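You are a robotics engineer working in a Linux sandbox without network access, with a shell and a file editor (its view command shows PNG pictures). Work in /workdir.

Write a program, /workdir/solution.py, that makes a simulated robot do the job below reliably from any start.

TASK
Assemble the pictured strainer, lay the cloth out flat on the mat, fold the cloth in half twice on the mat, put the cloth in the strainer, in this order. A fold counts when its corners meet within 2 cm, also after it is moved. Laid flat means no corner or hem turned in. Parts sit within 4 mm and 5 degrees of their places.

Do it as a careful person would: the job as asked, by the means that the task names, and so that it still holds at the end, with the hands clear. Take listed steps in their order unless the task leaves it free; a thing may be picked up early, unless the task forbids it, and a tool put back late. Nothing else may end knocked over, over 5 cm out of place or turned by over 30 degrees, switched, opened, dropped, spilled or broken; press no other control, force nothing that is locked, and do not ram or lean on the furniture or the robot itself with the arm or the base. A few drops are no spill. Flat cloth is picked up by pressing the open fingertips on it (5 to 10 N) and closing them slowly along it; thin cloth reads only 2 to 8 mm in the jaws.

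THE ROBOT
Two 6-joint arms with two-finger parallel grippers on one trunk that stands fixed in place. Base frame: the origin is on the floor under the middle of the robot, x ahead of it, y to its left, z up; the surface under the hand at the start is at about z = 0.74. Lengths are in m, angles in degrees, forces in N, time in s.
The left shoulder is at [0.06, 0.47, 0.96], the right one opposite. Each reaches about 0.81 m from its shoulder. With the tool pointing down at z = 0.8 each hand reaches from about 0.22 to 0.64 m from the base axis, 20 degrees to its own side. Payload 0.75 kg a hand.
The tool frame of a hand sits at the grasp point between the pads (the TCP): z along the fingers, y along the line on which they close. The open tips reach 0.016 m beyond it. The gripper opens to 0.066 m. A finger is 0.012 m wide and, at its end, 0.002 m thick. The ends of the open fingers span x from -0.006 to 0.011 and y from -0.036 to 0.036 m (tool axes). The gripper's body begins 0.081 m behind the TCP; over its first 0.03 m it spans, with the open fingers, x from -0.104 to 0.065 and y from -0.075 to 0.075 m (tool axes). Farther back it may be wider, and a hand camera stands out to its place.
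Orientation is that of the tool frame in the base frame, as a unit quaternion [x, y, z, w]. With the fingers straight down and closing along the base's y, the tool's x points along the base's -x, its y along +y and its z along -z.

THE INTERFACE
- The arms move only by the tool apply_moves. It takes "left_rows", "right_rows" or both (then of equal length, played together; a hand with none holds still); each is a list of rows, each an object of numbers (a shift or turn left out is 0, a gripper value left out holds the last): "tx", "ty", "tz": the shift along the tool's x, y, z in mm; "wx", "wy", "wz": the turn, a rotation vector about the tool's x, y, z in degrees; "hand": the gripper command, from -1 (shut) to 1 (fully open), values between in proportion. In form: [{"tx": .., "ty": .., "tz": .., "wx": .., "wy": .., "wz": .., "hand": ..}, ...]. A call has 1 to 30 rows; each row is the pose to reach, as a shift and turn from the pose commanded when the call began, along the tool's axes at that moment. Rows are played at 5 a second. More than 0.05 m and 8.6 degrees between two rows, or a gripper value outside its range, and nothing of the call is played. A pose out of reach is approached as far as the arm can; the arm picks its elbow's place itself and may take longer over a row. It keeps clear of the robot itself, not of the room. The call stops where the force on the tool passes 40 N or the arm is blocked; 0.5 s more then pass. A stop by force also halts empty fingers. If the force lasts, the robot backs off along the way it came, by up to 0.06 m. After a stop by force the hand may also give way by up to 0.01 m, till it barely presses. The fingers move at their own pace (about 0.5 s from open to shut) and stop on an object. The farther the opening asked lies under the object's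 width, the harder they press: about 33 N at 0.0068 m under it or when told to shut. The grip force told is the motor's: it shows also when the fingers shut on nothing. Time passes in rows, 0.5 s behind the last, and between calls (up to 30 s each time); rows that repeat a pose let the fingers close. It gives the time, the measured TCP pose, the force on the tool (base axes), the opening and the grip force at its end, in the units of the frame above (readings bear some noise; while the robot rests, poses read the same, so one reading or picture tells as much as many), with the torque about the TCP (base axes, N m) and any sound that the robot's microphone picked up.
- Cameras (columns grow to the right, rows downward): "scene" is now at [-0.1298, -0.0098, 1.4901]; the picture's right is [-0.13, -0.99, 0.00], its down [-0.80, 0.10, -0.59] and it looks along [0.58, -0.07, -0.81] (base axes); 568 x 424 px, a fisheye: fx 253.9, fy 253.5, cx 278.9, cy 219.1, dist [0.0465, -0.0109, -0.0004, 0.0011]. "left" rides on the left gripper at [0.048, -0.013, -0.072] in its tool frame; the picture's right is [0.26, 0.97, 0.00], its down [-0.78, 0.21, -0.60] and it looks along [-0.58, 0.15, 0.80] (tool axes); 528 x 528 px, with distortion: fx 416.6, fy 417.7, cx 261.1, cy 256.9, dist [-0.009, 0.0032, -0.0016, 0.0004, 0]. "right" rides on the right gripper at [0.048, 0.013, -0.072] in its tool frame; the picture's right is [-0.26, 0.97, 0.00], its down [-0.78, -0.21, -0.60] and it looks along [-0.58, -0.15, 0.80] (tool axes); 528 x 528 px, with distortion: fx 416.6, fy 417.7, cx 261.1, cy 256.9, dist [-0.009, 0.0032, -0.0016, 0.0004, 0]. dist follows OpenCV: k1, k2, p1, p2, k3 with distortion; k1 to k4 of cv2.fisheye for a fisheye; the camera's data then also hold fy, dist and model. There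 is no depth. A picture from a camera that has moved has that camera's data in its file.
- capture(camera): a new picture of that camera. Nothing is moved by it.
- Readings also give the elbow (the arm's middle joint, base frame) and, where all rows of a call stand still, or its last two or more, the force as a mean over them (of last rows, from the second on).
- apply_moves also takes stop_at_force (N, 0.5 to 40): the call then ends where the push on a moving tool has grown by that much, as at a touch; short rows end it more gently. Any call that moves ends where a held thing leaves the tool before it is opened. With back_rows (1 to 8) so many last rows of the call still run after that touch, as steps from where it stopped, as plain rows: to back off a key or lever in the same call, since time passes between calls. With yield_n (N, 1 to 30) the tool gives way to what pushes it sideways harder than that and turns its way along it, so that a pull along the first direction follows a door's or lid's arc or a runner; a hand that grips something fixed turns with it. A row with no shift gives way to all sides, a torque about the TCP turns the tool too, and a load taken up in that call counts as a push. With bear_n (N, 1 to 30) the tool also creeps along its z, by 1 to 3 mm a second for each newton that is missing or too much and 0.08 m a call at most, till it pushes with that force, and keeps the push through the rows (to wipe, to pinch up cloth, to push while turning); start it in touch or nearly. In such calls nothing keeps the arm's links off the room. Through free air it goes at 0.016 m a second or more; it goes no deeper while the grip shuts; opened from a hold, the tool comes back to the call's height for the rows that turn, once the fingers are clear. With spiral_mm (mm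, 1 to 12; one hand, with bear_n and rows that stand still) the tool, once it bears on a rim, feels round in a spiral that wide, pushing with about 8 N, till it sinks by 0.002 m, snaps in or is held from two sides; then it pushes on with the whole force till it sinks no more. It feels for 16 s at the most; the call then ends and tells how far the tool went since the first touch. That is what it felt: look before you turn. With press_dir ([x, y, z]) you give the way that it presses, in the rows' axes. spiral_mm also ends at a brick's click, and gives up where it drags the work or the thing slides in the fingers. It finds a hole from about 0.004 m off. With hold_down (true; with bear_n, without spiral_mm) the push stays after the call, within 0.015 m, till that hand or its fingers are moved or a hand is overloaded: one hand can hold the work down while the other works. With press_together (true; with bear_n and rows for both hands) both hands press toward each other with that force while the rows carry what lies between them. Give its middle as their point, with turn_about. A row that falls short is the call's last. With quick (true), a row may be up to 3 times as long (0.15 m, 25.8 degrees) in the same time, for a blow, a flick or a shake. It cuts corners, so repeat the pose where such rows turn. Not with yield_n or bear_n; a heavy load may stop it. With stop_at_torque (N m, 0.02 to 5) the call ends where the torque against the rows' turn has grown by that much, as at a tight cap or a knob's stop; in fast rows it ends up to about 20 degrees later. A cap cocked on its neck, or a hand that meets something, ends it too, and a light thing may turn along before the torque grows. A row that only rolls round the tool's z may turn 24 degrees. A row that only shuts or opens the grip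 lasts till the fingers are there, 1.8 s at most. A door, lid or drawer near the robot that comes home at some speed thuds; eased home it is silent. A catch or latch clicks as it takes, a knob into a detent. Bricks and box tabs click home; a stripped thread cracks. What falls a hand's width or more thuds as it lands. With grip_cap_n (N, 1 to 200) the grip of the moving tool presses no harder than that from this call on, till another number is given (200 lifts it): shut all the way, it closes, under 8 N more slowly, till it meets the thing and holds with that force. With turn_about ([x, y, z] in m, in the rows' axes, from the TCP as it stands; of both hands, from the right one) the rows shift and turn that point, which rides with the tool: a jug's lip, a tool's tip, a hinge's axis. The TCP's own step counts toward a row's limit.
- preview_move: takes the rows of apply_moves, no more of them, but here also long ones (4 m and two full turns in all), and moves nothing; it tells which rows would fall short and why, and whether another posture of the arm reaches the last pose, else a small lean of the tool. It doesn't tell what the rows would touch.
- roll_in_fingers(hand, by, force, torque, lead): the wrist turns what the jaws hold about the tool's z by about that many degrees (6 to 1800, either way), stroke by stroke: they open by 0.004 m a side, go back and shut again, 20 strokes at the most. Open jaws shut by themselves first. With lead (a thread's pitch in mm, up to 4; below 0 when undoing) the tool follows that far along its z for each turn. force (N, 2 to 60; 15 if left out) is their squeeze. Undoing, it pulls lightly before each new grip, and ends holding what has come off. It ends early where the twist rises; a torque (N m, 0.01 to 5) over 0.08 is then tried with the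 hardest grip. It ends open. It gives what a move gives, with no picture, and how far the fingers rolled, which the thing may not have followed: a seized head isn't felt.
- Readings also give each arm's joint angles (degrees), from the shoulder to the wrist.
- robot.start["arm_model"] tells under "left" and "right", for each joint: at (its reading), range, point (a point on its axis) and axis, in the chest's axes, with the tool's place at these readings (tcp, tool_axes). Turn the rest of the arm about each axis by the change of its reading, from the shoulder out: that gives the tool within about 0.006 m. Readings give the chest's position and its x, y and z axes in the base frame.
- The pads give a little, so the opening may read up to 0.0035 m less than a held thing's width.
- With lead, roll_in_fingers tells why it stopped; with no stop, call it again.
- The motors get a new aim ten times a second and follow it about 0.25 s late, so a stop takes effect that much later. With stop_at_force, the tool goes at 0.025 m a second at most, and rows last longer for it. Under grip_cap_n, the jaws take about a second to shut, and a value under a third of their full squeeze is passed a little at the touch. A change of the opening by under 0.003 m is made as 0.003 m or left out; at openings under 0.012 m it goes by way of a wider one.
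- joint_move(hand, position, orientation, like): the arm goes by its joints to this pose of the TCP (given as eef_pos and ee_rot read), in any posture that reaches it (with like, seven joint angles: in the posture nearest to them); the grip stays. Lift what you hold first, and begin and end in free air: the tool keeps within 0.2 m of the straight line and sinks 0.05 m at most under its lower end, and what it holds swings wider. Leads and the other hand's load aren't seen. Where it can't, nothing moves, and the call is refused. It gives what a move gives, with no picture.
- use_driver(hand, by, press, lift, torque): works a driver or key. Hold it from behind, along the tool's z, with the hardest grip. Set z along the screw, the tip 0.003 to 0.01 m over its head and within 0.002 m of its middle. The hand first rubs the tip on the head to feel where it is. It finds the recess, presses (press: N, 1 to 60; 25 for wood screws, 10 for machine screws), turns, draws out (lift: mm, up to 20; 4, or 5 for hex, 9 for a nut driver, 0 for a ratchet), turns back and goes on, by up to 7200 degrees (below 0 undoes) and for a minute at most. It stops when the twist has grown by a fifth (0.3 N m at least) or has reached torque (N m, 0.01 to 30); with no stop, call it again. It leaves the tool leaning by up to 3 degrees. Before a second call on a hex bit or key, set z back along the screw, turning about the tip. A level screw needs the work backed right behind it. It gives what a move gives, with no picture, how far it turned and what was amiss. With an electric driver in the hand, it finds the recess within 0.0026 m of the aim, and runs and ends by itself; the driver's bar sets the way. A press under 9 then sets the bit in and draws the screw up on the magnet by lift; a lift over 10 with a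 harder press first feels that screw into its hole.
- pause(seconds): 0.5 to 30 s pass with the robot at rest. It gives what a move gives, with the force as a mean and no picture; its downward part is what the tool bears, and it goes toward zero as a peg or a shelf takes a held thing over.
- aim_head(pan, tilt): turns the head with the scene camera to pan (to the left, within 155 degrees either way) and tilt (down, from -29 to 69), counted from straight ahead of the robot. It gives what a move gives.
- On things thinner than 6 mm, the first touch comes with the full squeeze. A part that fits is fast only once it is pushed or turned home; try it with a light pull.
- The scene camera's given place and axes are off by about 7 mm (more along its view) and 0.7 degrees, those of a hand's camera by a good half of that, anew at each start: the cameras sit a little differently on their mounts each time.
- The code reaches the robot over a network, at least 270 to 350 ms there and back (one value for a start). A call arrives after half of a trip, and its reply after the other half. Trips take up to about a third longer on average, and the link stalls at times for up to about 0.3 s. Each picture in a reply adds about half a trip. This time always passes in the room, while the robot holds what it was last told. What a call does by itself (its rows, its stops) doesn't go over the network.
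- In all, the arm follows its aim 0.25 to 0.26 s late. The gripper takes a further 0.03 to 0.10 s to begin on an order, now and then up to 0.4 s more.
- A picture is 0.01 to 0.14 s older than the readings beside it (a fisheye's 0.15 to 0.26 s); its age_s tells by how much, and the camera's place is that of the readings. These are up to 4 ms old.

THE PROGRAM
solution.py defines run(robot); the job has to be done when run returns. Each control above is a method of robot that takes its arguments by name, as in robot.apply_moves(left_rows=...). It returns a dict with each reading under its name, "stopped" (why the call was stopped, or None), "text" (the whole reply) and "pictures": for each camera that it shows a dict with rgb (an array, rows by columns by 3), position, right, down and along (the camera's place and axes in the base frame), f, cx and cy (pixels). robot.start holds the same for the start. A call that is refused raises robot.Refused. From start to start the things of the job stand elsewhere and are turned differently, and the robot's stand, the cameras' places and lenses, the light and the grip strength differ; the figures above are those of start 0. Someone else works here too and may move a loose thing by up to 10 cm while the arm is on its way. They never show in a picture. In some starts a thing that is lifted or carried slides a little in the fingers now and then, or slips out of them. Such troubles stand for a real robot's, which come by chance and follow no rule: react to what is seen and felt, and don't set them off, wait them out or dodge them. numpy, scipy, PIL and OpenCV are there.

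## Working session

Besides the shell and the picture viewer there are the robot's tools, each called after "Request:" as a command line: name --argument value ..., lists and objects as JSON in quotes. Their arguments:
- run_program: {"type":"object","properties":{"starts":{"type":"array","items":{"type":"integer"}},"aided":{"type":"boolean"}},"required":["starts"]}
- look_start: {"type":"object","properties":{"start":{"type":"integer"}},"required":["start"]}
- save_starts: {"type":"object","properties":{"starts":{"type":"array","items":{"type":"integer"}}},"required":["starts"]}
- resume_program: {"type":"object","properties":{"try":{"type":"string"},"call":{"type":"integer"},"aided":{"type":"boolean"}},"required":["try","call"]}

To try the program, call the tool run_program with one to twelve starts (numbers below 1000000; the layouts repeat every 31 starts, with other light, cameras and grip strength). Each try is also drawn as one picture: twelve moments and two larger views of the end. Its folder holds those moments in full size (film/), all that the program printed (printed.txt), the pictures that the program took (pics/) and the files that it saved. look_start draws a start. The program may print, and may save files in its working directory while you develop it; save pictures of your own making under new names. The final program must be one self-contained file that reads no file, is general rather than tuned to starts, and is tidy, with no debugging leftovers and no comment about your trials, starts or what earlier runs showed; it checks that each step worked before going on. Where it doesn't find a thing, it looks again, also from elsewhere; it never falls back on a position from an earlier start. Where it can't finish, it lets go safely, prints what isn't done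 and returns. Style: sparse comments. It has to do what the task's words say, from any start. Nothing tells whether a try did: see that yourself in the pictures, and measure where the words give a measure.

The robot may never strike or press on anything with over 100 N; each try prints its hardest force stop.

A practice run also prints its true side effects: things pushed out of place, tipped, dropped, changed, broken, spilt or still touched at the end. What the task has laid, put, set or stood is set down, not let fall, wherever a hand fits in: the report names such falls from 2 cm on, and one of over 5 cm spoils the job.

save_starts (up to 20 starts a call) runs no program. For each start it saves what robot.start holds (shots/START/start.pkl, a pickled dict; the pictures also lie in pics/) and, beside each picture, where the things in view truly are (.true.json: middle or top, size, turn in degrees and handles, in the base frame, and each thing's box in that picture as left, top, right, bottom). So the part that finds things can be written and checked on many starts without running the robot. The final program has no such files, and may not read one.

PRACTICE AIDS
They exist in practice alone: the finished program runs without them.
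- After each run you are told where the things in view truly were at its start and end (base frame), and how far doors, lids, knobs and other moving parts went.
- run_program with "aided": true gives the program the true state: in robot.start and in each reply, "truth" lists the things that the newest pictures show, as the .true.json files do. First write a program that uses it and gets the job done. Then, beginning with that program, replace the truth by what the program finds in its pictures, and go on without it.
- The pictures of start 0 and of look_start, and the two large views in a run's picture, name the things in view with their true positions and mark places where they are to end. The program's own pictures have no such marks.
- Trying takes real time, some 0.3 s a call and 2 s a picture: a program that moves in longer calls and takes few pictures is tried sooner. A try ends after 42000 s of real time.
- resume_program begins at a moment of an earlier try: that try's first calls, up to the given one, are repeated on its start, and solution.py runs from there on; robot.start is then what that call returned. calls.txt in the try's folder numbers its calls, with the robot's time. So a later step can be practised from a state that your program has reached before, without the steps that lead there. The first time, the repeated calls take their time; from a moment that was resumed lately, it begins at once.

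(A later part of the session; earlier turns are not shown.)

View /workdir/v/a.png

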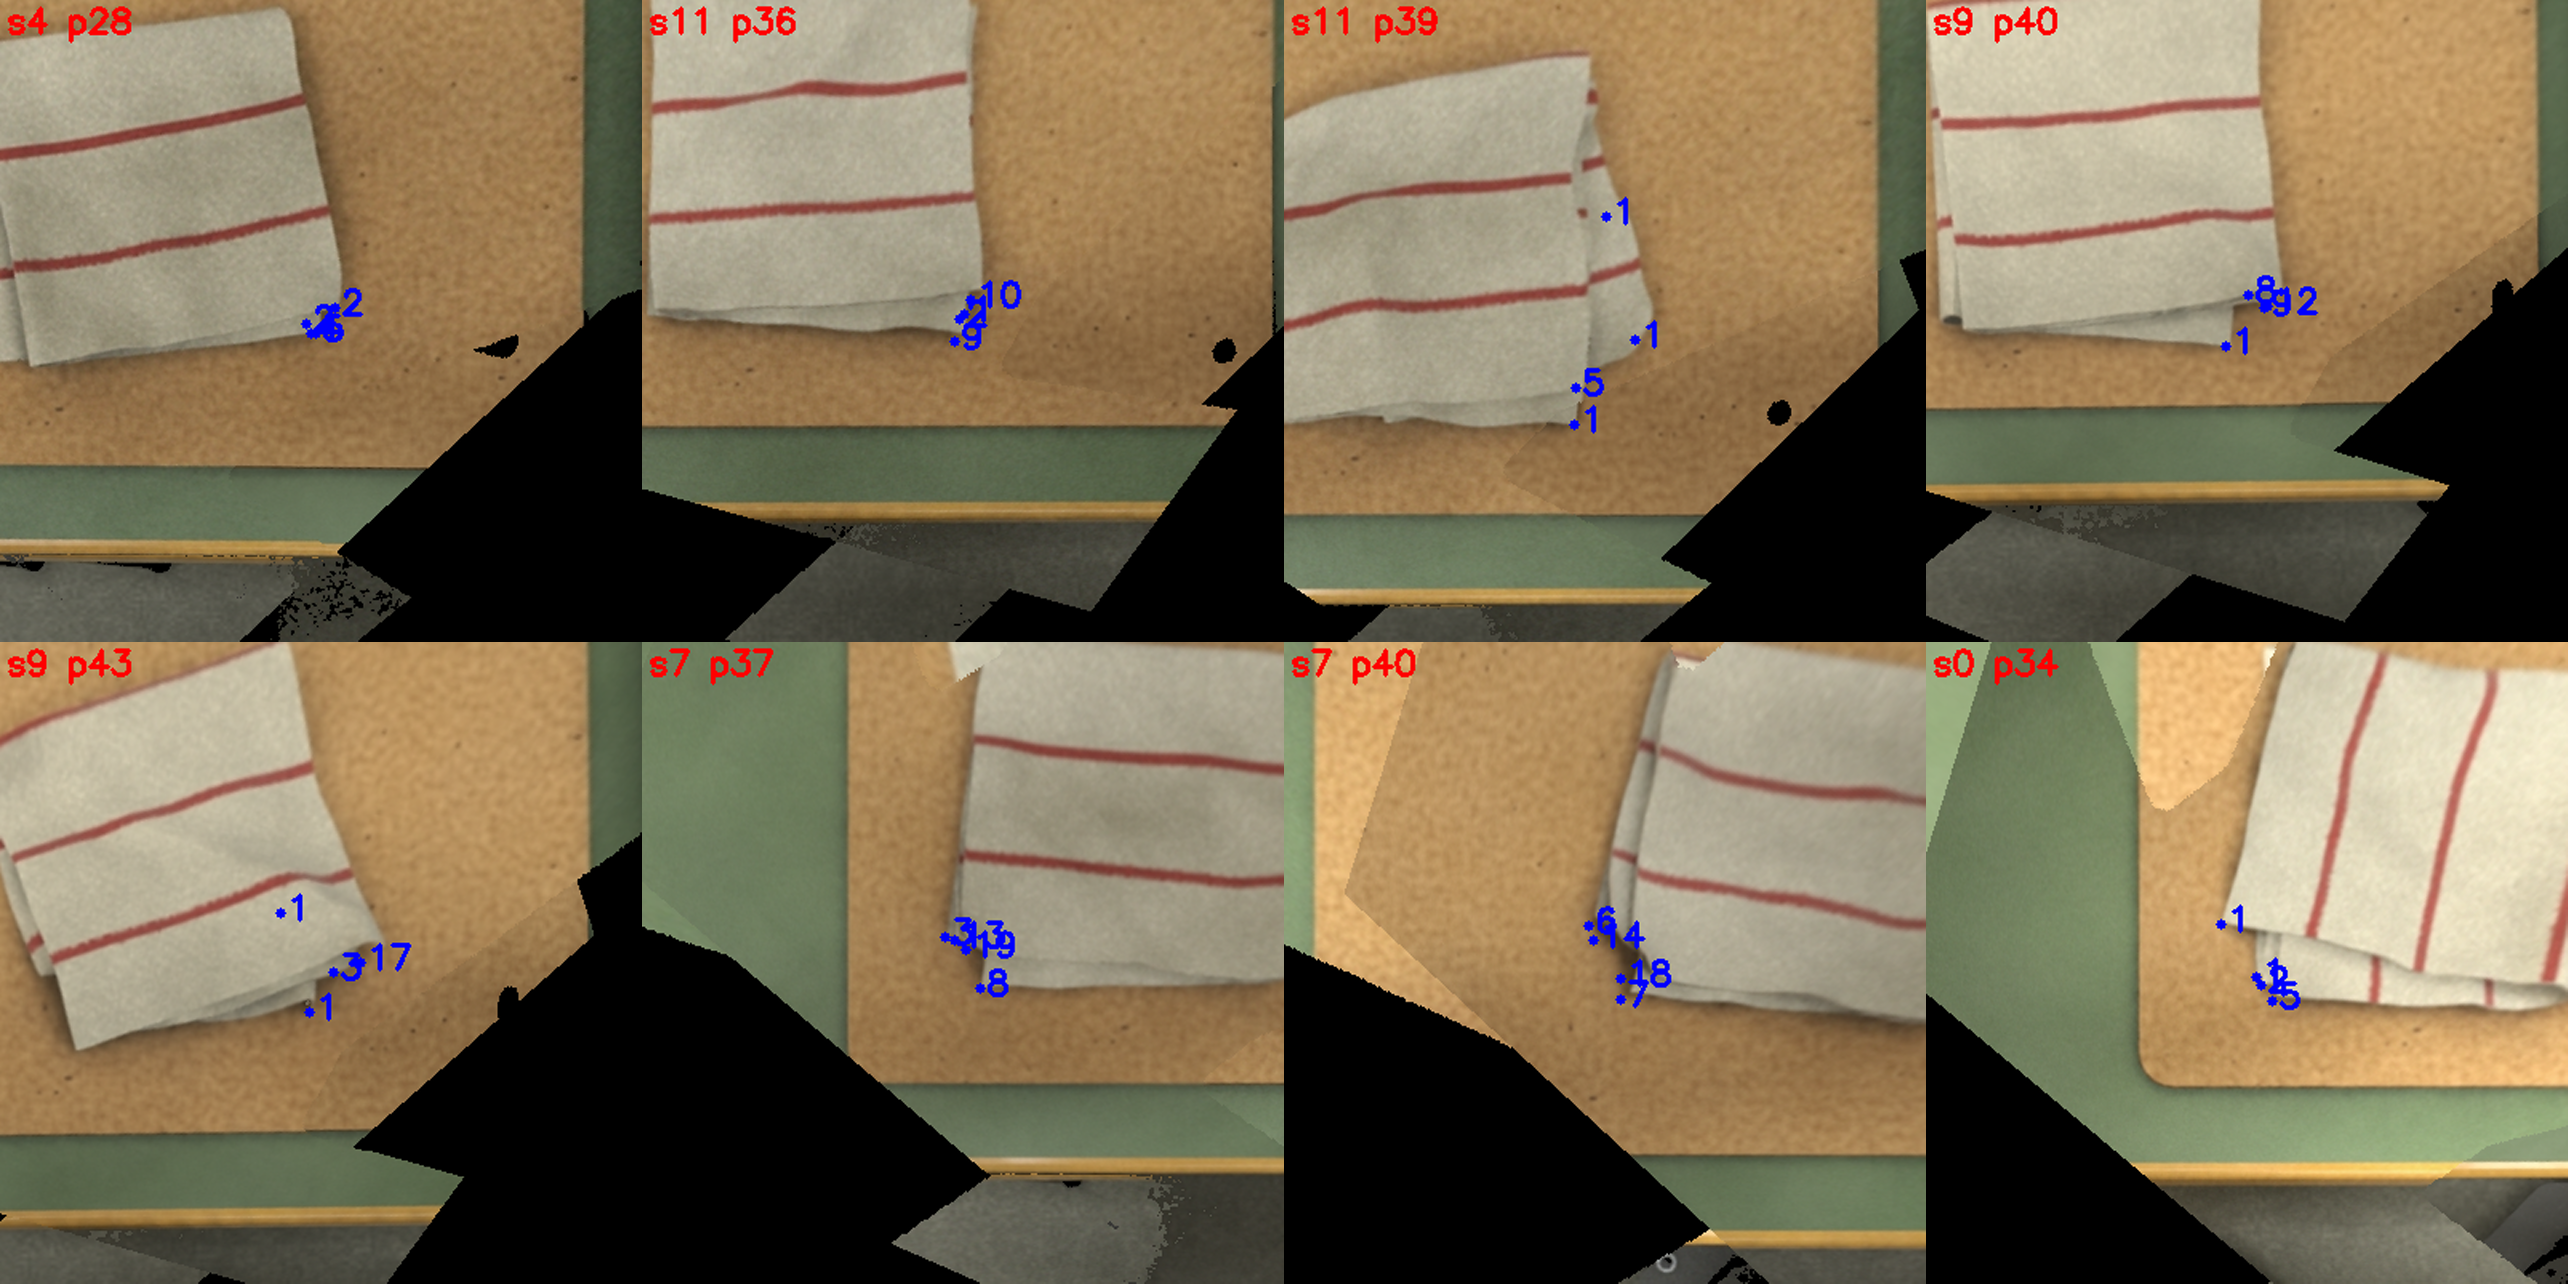

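```bash
cd /workdir && wc -l src/*.py exp/*.py && cat src/10_core.py src/20_arm.py
```

```text
   219 src/10_core.py
   143 src/15_shapes.py
   369 src/20_arm.py
   135 src/30_calibration.py
   132 src/40_parts.py
   345 src/50_assembly.py
   164 src/60_cloth_vision.py
   291 src/70_cloth.py
   329 src/75_steps.py
   208 src/85_dbg.py
    78 exp/common.py
    27 exp/e1.py
    10 exp/e2.py
   189 exp/e3.py
    55 exp/e4.py
    62 exp/e5.py
    69 exp/e6.py
    86 exp/e7.py
    89 exp/e8.py
    89 exp/e9.py
     8 exp/r1.py
     8 exp/r2.py
    32 exp/r3.py
    21 exp/r4.py
    99 exp/two.py
  3257 total
"""Assemble the strainer, lay the cloth flat, fold it twice and put it in the strainer."""
import collections
import contextlib
import functools
import itertools

import cv2
import numpy as np
from scipy.ndimage import map_coordinates, maximum_filter1d
from scipy.spatial.transform import Rotation

TABLE = 0.74
MAT_TOP = TABLE + 0.004
UP = np.array([0.0, 0.0, 1.0])


class Failed(Exception):
    """A step that could not be completed."""


# ---------------------------------------------------------------- geometry

def unit(v):
    v = np.asarray(v, float)
    return v / np.maximum(np.linalg.norm(v, axis=-1, keepdims=True), 1e-12)


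def norm(v):
    return np.linalg.norm(v, axis=-1)


def turn(rotvec):
    return cv2.Rodrigues(np.asarray(rotvec, float))[0]


def rotvec(R):
    return Rotation.from_matrix(R).as_rotvec()


def spin(degrees):
    return turn(UP * np.radians(degrees))


def heading(v):
    return np.degrees(np.arctan2(v[1], v[0]))


def toward(degrees):
    return spin(degrees)[:, 0]


def wrap(degrees, period=360):
    return (degrees + period / 2) % period - period / 2


def at(p, z):
    return np.array([p[0], p[1], z], float)


def pose(p, R=np.eye(3)):
    T = np.eye(4)
    T[:3, :3], T[:3, 3] = R, p
    return T


def apply(T, points):
    return np.asarray(points, float) @ T[:3, :3].T + T[:3, 3]


def inverse(T):
    return pose(-T[:3, :3].T @ T[:3, 3], T[:3, :3].T)


def shifted(T, v):
    return pose(T[:3, 3] + v, T[:3, :3])


def backed(T, distance):
    return shifted(T, -T[:3, 2] * distance)


def nudged(T, x):
    """T shifted by x[:3] and turned about its own origin by x[3:], in base axes."""
    return pose(T[:3, 3] + x[:3], turn(x[3:]) @ T[:3, :3])


def difference(A, B):
    """The nudge that takes B to A."""
    return np.r_[A[:3, 3] - B[:3, 3], rotvec(A[:3, :3] @ B[:3, :3].T)]


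def orthonormal(M):
    U, _, V = np.linalg.svd(np.asarray(M, float))
    return U @ V


def tool_down(yaw, lean=0.0, lean_heading=None):
    """Fingers down, the hand camera looking along yaw; the tips then swung by lean toward lean_heading."""
    axis = np.cross(toward(yaw if lean_heading is None else lean_heading), UP)
    return turn(axis * np.radians(lean)) @ spin(yaw) @ np.diag([-1.0, 1.0, -1.0])


def least_squares(residuals, x, scale=1.0, steps=5):
    """Gauss-Newton with Cauchy weights; x is in units of its prior spread about zero."""
    x = np.array(x, float)
    for _ in range(steps):
        r = residuals(x)
        J = np.stack([(residuals(x + 1e-3 * e) - r) / 1e-3 for e in np.eye(len(x))], 1)
        w = 1 / (1 + (r / scale) ** 2)
        x -= np.linalg.solve(J.T @ (J * w[:, None]) + np.eye(len(x)), J.T @ (w * r) + x)
    return x


def disc(radius):
    size = 2 * int(round(radius)) + 1
    return cv2.getStructuringElement(cv2.MORPH_ELLIPSE, (size, size))


def blur(image, sigma):
    return cv2.GaussianBlur(np.asarray(image, np.float32), (0, 0), sigma)


def largest(mask):
    count, labels, stats, _ = cv2.connectedComponentsWithStats(mask.astype(np.uint8))
    if count < 2:
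        return np.zeros(mask.shape, bool)
    return labels == 1 + np.argmax(stats[1:, cv2.CC_STAT_AREA])


# ---------------------------------------------------------------- pictures

class View:
    """One picture with its lens, its pose T and colour features."""

    def __init__(self, picture, balance, hidden=None):
        self.raw = np.asarray(picture['rgb'])[..., :3]
        axes = np.array([picture['right'], picture['down'], picture['along']]).T
        self.given = self.T = pose(picture['position'], orthonormal(axes))
        self.f = np.array([picture['f'], picture.get('fy', picture['f'])])
        self.c = np.array([picture['cx'], picture['cy']])
        self.dist = np.array(picture['dist'], float)
        self.fisheye = picture['model'] == 'fisheye'
        self.hidden = np.zeros(self.raw.shape[:2], bool) if hidden is None else hidden
        self.develop(balance)

    def develop(self, balance):
        self.rgb = self.raw.astype(np.float32) * np.float32(balance)
        logs = np.log(blur(self.rgb, 0.5 if self.fisheye else 0.8) + 4)
        self.red = logs[..., 0] - logs[..., 1]
        self.blue = logs[..., 2] - logs[..., 1]
        self.light = logs[..., 1]
        self.dark = self.raw.max(2) < 55

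    @property
    def eye(self):
        return self.T[:3, 3]

    def project(self, points):
        X = (np.asarray(points, float) - self.eye) @ self.T[:3, :3]
        d = self.dist
        if self.fisheye:
            r = np.hypot(X[..., 0], X[..., 1]) + 1e-12
            t = np.arctan2(r, X[..., 2])
            gain = t * np.polyval([d[3], d[2], d[1], d[0], 1], t * t) / r
            return X[..., :2] * gain[..., None] * self.f + self.c
        z = np.maximum(X[..., 2], 1e-3)
        x, y = X[..., 0] / z, X[..., 1] / z
        r2 = np.minimum(x * x + y * y, 2)
        k = np.polyval([d[4], d[1], d[0], 1], r2)
        u = x * k + 2 * d[2] * x * y + d[3] * (r2 + 2 * x * x)
        v = y * k + 2 * d[3] * x * y + d[2] * (r2 + 2 * y * y)
        return np.stack([u, v], -1) * self.f + self.c

    def own_rays(self, pixels):
        K = np.array([[self.f[0], 0, self.c[0]], [0, self.f[1], self.c[1]], [0, 0, 1]])
        undistort = cv2.fisheye.undistortPoints if self.fisheye else cv2.undistortPoints
        flat = undistort(np.asarray(pixels, float).reshape(-1, 1, 2), K, self.dist).reshape(-1, 2)
        return np.c_[flat, np.ones(len(flat))]

    def land(self, own_rays, z):
        rays = own_rays @ self.T[:3, :3].T
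        return self.eye + rays * ((z - self.eye[2]) / rays[:, 2])[:, None]

    @staticmethod
    def sample(image, pixels, outside=0.0):
        return map_coordinates(np.asarray(image, np.float32), [pixels[..., 1], pixels[..., 0]], order=1, cval=outside)


class Plan:
    """A level grid onto which pictures are mapped; rows run along x, columns along y."""

    def __init__(self, centre, half_x, half_y, step):
        self.step = step
        self.origin = np.array([centre[0] - half_x, centre[1] - half_y])
        self.z = centre[2]
        self.shape = (int(round(2 * half_x / step)) + 1, int(round(2 * half_y / step)) + 1)
        self.points = self.place(np.stack(np.indices(self.shape), -1))

    def place(self, cells):
        xy = self.origin + np.asarray(cells) * self.step
        return np.concatenate([xy, np.full(xy.shape[:-1] + (1,), self.z)], -1)

    def cell(self, points):
        return (np.asarray(points)[..., :2] - self.origin) / self.step

    def map(self, view, *images):
        """The images on the grid, and last where the view sees it."""
        uv = view.project(self.points).astype(np.float32)
        maps = [cv2.remap(np.asarray(i, np.float32), uv, None, cv2.INTER_LINEAR) for i in images + (~view.hidden,)]
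        return maps[:-1] + [maps[-1] > 0.99]

    def read(self, image, points):
        return View.sample(image, self.cell(points)[..., ::-1])

    def box(self, mask):
        """Middle, side lengths and heading of the smallest rectangle round the mask."""
        centre, size, angle = cv2.minAreaRect(np.argwhere(mask).astype(np.float32))
        return self.place(centre), np.array(size) * self.step, angle


# ---------------------------------------------------------------- arms

JOINTS = [0, 1, 3, 4, 5, 6]
FULL_OPEN = 0.066
TIP = 0.016
# The soft joints: spring rates, sag per N m of gravity torque and half the friction band.
STIFFNESS = np.array([43.0, 265.0, 227.0, 10.4, 37.0, 10.4])
SAG = np.radians([0.0, 0.19, 0.22, 1.6, 0.6, 0.0])
BAND = np.radians([0.22, 0.58, 0.35, 0.08, 0.05, 0.2])
# Spread of the unknown errors: the arm's base pose, the joints' zeros and the camera's mount.
ERROR_SPREAD = np.r_[[0.005] * 3, [0.01] * 3, [0.015] * 3, [0.05] * 3, [0.003] * 3, [0.005] * 3]
SAFE_HEIGHT = 0.87
FOREARM_RADIUS = 0.03
HAND = Shape([[(-8, -22, -30), (8, 22, 0)], [(-18, -46, -81), (18, 46, -30)], [(-35, -76, -102), (35, 76, -76)],
              [(-122, -25, -150), (0, 25, -100)], [(30, -27, -100), (65, 27, -66)], [(-35, -35, -230), (35, 35, -100)]],
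             None, spacing=15)
HAND_CORNERS = np.array([corner for box in HAND.boxes for corner in itertools.product(*box.T)])


def tips(T):
    return apply(T, [0, 0, TIP])


def hand_gap(A, B):
    return min(HAND.distance(A, apply(B, HAND.points)), HAND.distance(B, apply(A, HAND.points)))


def arm_gap(joints):
    """The least distance between the two arms' hands and forearms at these joint angles."""
    hands = [arm.tool(q) for arm, q in joints.items()]
    forearms = [np.linspace(*arm.chain(q)[1][[2, 4]], 20) for arm, q in joints.items()]
    return min(hand_gap(*hands), *(HAND.distance(T, line) - FOREARM_RADIUS for T, line in zip(hands, forearms[::-1])))


class Arm:
    """Kinematics, calibration and command state of one arm. Joint angles are as the motors read them."""

    def __init__(self, name, start):
        model = start['arm_model'][name]
        chest = np.array(start['chest position'])
        self.name = name
        self.side = 1 if name == 'left' else -1
        self.home = np.radians(model['at'])[JOINTS]
        self.limits = np.radians(model['range'])[JOINTS]
        self.points = np.array(model['point'])[JOINTS] + chest
        self.axes = unit(np.array(model['axis'])[JOINTS])
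        self.tcp = pose(np.array(model['tcp']) + chest, orthonormal(np.array(model['tool_axes']).T))
        self.shoulder = self.points[1]
        camera = View(start['pictures'][name], 1)
        self.given_mount, self.lens = inverse(self.tcp) @ camera.given, (camera.f, camera.c)
        self.set_errors(np.zeros(18))
        self.q = self.goal = self.aim = self.home.copy()
        self.lost = True
        self.way = np.zeros(6)
        self.bias = np.zeros(6)
        self.width = start[name + '_width']
        self.balance = np.ones(3)
        self.fingers = None

    def set_errors(self, errors):
        self.base = nudged(pose(self.shoulder), errors[:6]) @ pose(-self.shoulder)
        self.zeros = errors[6:12]
        self.mount = nudged(self.given_mount, errors[12:])

    def chain(self, q):
        R, t = np.eye(3), np.zeros(3)
        points, axes = np.empty((6, 3)), np.empty((6, 3))
        for i in range(6):
            points[i], axes[i] = R @ self.points[i] + t, R @ self.axes[i]
            Q = turn(axes[i] * (q[i] - self.home[i]))
            R, t = Q @ R, Q @ (t - points[i]) + points[i]
        return pose(t, R) @ self.tcp, points, axes

    def jacobian(self, q):
        T, points, axes = self.chain(q)
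        return T, np.r_[np.cross(axes, T[:3, 3] - points).T, axes.T]

    def solve(self, target, q):
        """Joint angles that put the nominal chain at the target, or None."""
        for _ in range(30):
            T, J = self.jacobian(q)
            error = difference(target, T)
            if np.abs(error).max() < 2e-5:
                return q
            step = np.linalg.solve(J.T @ J + 1e-6 * np.eye(6), J.T @ error)
            q = q + step * min(1, 0.6 / np.abs(step).max())
        return None

    def tool(self, q=None):
        """Where the tool truly is."""
        return self.base @ self.chain((self.q if q is None else q) + self.zeros)[0]

    def reach(self, T, near=None, margin=3.0):
        """Joint angles for a true tool pose, elbow up and clear of the trunk, limits and singularities, or None."""
        target = inverse(self.base) @ T
        wrist = apply(target, [0, 0, -norm(self.points[4] - self.tcp[:3, 3])])
        if (np.abs(wrist) < [0.18, 0.25, 1.09]).all() or (np.abs(apply(target, HAND_CORNERS)) < [0.162, 0.19, 0.97]).all(1).any():
            return None
        wrist = wrist - self.shoulder
        if norm(wrist) > norm(self.points[2] - self.shoulder) + norm(self.points[4] - self.points[2]):
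            return None
        if near is None:
            q = np.radians([heading(wrist) * self.axes[0, 2], 20, 95, 0, 50, 0])
            seed, _, axes = self.chain(q)
            q[5] = difference(target, seed)[3:] @ axes[5]
        else:
            q = near + self.zeros
        q = self.solve(target, q)
        if q is None:
            return None
        q = wrap(q, 2 * np.pi) - self.zeros
        low = np.maximum(self.limits[:, 0], np.radians([-180, -180, 22, -110, 8, -180]))
        high = np.minimum(self.limits[:, 1], np.radians([180, 180, 165, 110, 180, 180]))
        return q if np.all((q > low + np.radians(margin)) & (q < high - np.radians(margin))) else None

    def command(self, q, force):
        """The joint command that brings the arm to q against gravity and friction, and pushes with force."""
        T, points, axes = self.chain(q)
        masses = [((points[1] + points[2]) / 2, 0.8, 1), ((points[2] + points[4]) / 2, 0.7, 2),
                  (points[4] + 0.09 * T[:3, 2], 0.6, 5)]
        gravity = sum((np.cross(p - points, -9.8 * m * UP) * axes).sum(1) * (np.arange(6) <= last)
                      for p, m, last in masses)
        torque = np.cross(axes, T[:3, 3] - points) @ force
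        return q - SAG * gravity + BAND * self.way + self.bias + torque / STIFFNESS

    def read(self, reply):
        q = np.radians(reply[self.name + '_joint angles'])[JOINTS]
        T, J = self.jacobian(q)
        error = np.array(reply[self.name + '_eef_pos']) - T[:3, 3]
        self.q = q + J[:3].T @ np.linalg.solve(J[:3] @ J[:3].T + 0.01 * np.eye(3), error)
        self.width = reply[self.name + '_width']
        self.grip_force = reply[self.name + '_grasp_force']

    def bearing(self, p):
        return heading(np.asarray(p)[:2] - self.shoulder[:2])

    def drawn_in(self, T, distance):
        return shifted(T, -toward(self.bearing(T[:3, 3])) * distance)

    def leaned_out(self, R, p, degrees):
        return turn(np.cross(toward(self.bearing(p)), UP) * np.radians(degrees)) @ R

    def viewpoint(self, target, R, distance, pixel_row=-0.2):
        """The tool pose from which the hand camera sees the target, a little off the fingers' side of the picture."""
        ray = R @ self.mount[:3, :3] @ unit([0, pixel_row, 1])
        return pose(target - ray * distance - R @ self.mount[:3, 3], R)


class Rig:
    """The robot: both arms, in true poses, and the cameras."""

    def __init__(self, robot):
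        self.robot = robot
        self.left, self.right = self.arms = Arm('left', robot.start), Arm('right', robot.start)
        self.scene_error = np.zeros(6)
        self.scene_balance = np.ones(3)
        self.stopped = None
        self.holding = []

    def other(self, arm):
        return self.right if arm is self.left else self.left

    def take(self, reply):
        for arm in self.arms:
            arm.read(reply)
        self.stopped = reply['stopped'] or next((line for line in reply['text'].splitlines() if 'out of reach' in line), None)

    def look(self, arm=None):
        """A picture of the arm's hand camera, or of the scene camera."""
        name = arm.name if arm else 'scene'
        picture = self.robot.capture(camera=name)['pictures'][name]
        if arm is None:
            view = View(picture, self.scene_balance)
            view.T = nudged(view.given, self.scene_error)
        else:
            view = View(picture, arm.balance, arm.fingers)
            q = arm.solve(view.given @ inverse(arm.given_mount), arm.q)
            view.q = arm.q = arm.q if q is None else q
            view.T = arm.tool() @ arm.mount
        view.arm = arm
        dbg_view(view)  # DBG
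        return view

    def rise(self, arm, height, width=None):
        """Straight up, drawing in toward the shoulder if the arm would not reach."""
        T = arm.tool(arm.goal)
        for inward in np.arange(0, 0.2, 0.01):
            goal = arm.drawn_in(shifted(T, UP * height), inward)
            if arm.reach(goal, arm.goal) is not None:
                return self.move(arm, goal, step=0.025, width=width)

    def look_at(self, arm, target, yaw, lean, distance, pixel_row=-0.1):
        """A picture of the target from the reachable pose nearest to the wanted one."""
        for extra in (0, 4, 8, 12, 16, 20, 24, 28, 32, 36, 40, 45, 50, -8, -16, -24):
            R = arm.leaned_out(tool_down(yaw, lean), target, extra)
            T = arm.viewpoint(target, R, distance + 0.002 * max(extra, 0), pixel_row)
            if T[2, 3] > SAFE_HEIGHT and arm.reach(T, margin=4) is not None and self.way({arm: T}):
                self.go({arm: T})
                return [self.look(arm)]
        return []

    def rest(self, seconds):
        self.take(self.robot.pause(seconds=seconds))

    def sync(self, arm, q):
        """Go to q by a joint move, after which the commanded pose is known."""
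        arm.way, arm.bias = np.sign(q - arm.q), np.zeros(6)
        aim = arm.command(q, np.zeros(3))
        T = arm.chain(aim)[0]
        with contextlib.suppress(self.robot.Refused):
            self.take(self.robot.joint_move(hand=arm.name, position=T[:3, 3].tolist(),
                                            orientation=Rotation.from_matrix(T[:3, :3]).as_quat().tolist(),
                                            like=np.insert(np.degrees(aim), 2, 0.0).tolist()))
            arm.goal, arm.aim, arm.lost = q, aim, False

    def play(self, paths, widths=None, forces=None, **options):
        """Follow joint paths of equal length. Widths and forces may be given per arm, as one value or one per row."""
        count = len(next(iter(paths.values())))
        aims, grips = {}, {}
        for arm, path in paths.items():
            push = np.broadcast_to((forces or {}).get(arm, np.zeros(3)), (count, 3))
            aims[arm] = [arm.aim]
            for before, q, force in zip([arm.goal] + list(path), path, push):
                arm.way = np.where(np.abs(q - before) > np.radians(0.03), np.sign(q - before), arm.way)
                aims[arm].append(arm.command(q, force))
            if (widths or {}).get(arm) is not None:
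                grips[arm] = np.broadcast_to(widths[arm], count)
            arm.goal = path[-1]
        rows = []
        for i in range(count):
            steps = [difference(arm.chain(a[i + 1])[0], arm.chain(a[i])[0]) for arm, a in aims.items()]
            parts = int(max(max(norm(s[:3]) / 0.048, np.degrees(norm(s[3:])) / 8.3) for s in steps)) + 1
            rows += [(i, {arm: a[i] + (a[i + 1] - a[i]) * k / parts for arm, a in aims.items()})
                     for k in range(1, parts + 1)]
        for first in range(0, len(rows), 30):
            batch = rows[first:first + 30]
            call = {arm.name + '_rows': [self.row(arm, row[arm], grips[arm][i] if arm in grips else None)
                                         for i, row in batch] for arm in paths}
            self.take(self.robot.apply_moves(**call, **options))
            for arm in paths:
                arm.aim = batch[-1][1][arm]
            dbg_play(self, paths, forces, first + 30 >= len(rows))  # DBG
            if self.stopped:
                for arm in paths:
                    arm.goal, arm.lost, arm.bias = arm.q, True, np.zeros(6)
                    arm.aim = arm.command(arm.q, np.zeros(3))
                return False
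        return True

    @staticmethod
    def row(arm, aim, width):
        step = inverse(arm.chain(arm.aim)[0]) @ arm.chain(aim)[0]
        values = np.r_[step[:3, 3] * 1000, np.degrees(rotvec(step[:3, :3]))]
        row = dict(zip(('tx', 'ty', 'tz', 'wx', 'wy', 'wz'), values.tolist()))
        if width is not None:
            row['hand'] = float(np.clip(2 * width / FULL_OPEN - 1, -1, 1))
        return row

    @staticmethod
    def lines(routes, step, begin=None):
        """Joint paths along straight lines through each arm's poses, all arms passing them together."""
        paths = {arm: [begin[arm] if begin else arm.goal] for arm in routes}
        for leg in zip(*routes.values()):
            starts = [arm.tool(paths[arm][-1]) for arm in routes]
            moves = [difference(T, S) for T, S in zip(leg, starts)]
            count = int(max(max(norm(m[:3]) / step, np.degrees(norm(m[3:])) / 7) for m in moves)) + 1
            for arm, S, m in zip(routes, starts, moves):
                for k in range(1, count + 1):
                    T = nudged(S, m * k / count)
                    detours = (D for d in np.arange(0, 0.08, 0.003) for D in (arm.drawn_in(T, d), shifted(T, [d / 2, 0, 0])))
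                    q = next((q for q in (arm.reach(D, paths[arm][-1], margin=0) for D in detours) if q is not None), None)
                    if q is None or np.abs(q - paths[arm][-1]).max() > 1:
                        raise Failed(f'the {arm.name} arm does not reach its way')
                    paths[arm].append(q)
        return {arm: path[1:] for arm, path in paths.items()}

    def follow(self, routes, step=0.035, **options):
        for arm, route in routes.items():
            arm.bias = arm.bias * np.exp(-norm(route[-1][:3, 3] - arm.tool(arm.goal)[:3, 3]) / 0.1)
        return self.play(self.lines(routes, step), **options)

    def move(self, arm, *poses, step=0.035, width=None, force=np.zeros(3), **options):
        return self.follow({arm: poses}, step, widths={arm: width}, forces={arm: force}, **options)

    def travel(self, goals, widths=None):
        """Free moves by the joints, for hands that are above the things on the table."""
        paths = {}
        for arm, T in goals.items():
            q = arm.reach(T, margin=0)
            if q is None:
                raise Failed(f'the {arm.name} arm does not reach its goal')
            if arm.lost:
                self.sync(arm, arm.q)
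            paths[arm], arm.bias = q, np.zeros(6)
        count = 1
        for arm, q in paths.items():
            marks = [arm.tool(arm.goal + (q - arm.goal) * t) for t in np.linspace(0, 1, 9)]
            moves = np.array([difference(b, a) for a, b in zip(marks, marks[1:])])
            count = max(count, int(8 * max(norm(moves[:, :3]).max() / 0.044, np.degrees(norm(moves[:, 3:]).max()) / 7.8)) + 1)
        return self.play({arm: np.linspace(arm.goal, q, count + 1)[1:] for arm, q in paths.items()},
                         widths if isinstance(widths, dict) else dict.fromkeys(paths, widths))

    def way(self, goals):
        """Stages of free moves to the goals in which the arms keep apart, or None."""
        def apart(stages):
            joints = [{arm: arm.goal for arm in self.arms}]
            for stage in stages:
                joints.append(joints[-1] | {arm: arm.reach(T, margin=0) for arm, T in stage.items()})
            return all(q is not None for qs in joints for q in qs.values()) and all(
                arm_gap({arm: a[arm] + (b[arm] - a[arm]) * t for arm in a}) > least
                for a, b in zip(joints, joints[1:]) for t in np.linspace(0.1, 1, 12))

        least = min(0.008, arm_gap({arm: arm.goal for arm in self.arms}))
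        free = [arm for arm in self.arms if arm not in self.holding]
        back = {arm: shifted(arm.tool(arm.goal), [0, 0.09 * arm.side, 0.01]) for arm in free}
        short = {arm: shifted(T, [0, 0.09 * arm.side, 0.01]) for arm, T in goals.items()}
        parked = {arm: self.parked(arm) for arm in free}
        ways = [[goals], [short, goals], [back, goals], [back, short, goals], [parked, goals], [back, parked, goals],
                [parked, short, goals]]
        return next(filter(apart, ways), None)

    def go(self, goals, widths=FULL_OPEN):
        """Free moves at a safe height; a free arm makes room."""
        for _ in range(3):
            for arm in self.arms:
                if arm not in self.holding and tips(arm.tool())[2] < SAFE_HEIGHT - 0.025:
                    self.rise(arm, SAFE_HEIGHT - tips(arm.tool(arm.goal))[2])
            way = self.way(goals)
            dbg('NO WAY') if not way else None  # DBG
            if way and all(self.travel(stage, widths) for stage in way):
                return
            for arm in set(self.arms) - set(self.holding):
                with contextlib.suppress(Failed):
                    self.move(arm, shifted(arm.tool(arm.goal), [0, 0.05 * arm.side, 0]))
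        raise Failed('the hands are in each other\'s way')

    def settle(self, arms, tolerance=0.001, turn_tolerance=0.5, tries=4):
        """Correct what sag and friction have left between the arms and their goals."""
        for _ in range(tries):
            off = [arm for arm in arms if not self.arrived(arm, tolerance, turn_tolerance)]
            if not off:
                return True
            for arm in off:
                error = arm.goal - arm.q
                error[np.abs(error) < np.radians([0.05, 0.05, 0.05, 0.12, 0.08, 0.25])] = 0
                arm.way = np.where(error * arm.way > 0, arm.way, np.where(error == 0, arm.way, np.sign(error) * 0.9))
                arm.bias = arm.bias + 0.7 * np.clip(error, -0.04, 0.04)
            self.play({arm: [arm.goal] for arm in off})
        return all(self.arrived(arm, tolerance, turn_tolerance) for arm in arms)

    @staticmethod
    def arrived(arm, tolerance, turn_tolerance):
        error = difference(arm.tool(arm.goal), arm.tool())
        return norm(error[:3]) < tolerance and np.degrees(norm(error[3:])) < turn_tolerance

    def grip(self, arms, width, force=np.zeros(3), **options):
        return self.play({arm: [arm.goal] for arm in arms}, {arm: width for arm in arms},
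                         {arm: force for arm in arms}, **options)

    @staticmethod
    def parked(arm):
        return pose([0.34, 0.56 * arm.side, 0.98], tool_down(0))

    def park(self, *arms):
        away = [arm for arm in arms or self.arms if norm(difference(arm.tool(), self.parked(arm))) > 0.05 or arm.width < 0.06]
        if away:
            self.go({arm: self.parked(arm) for arm in away})
```

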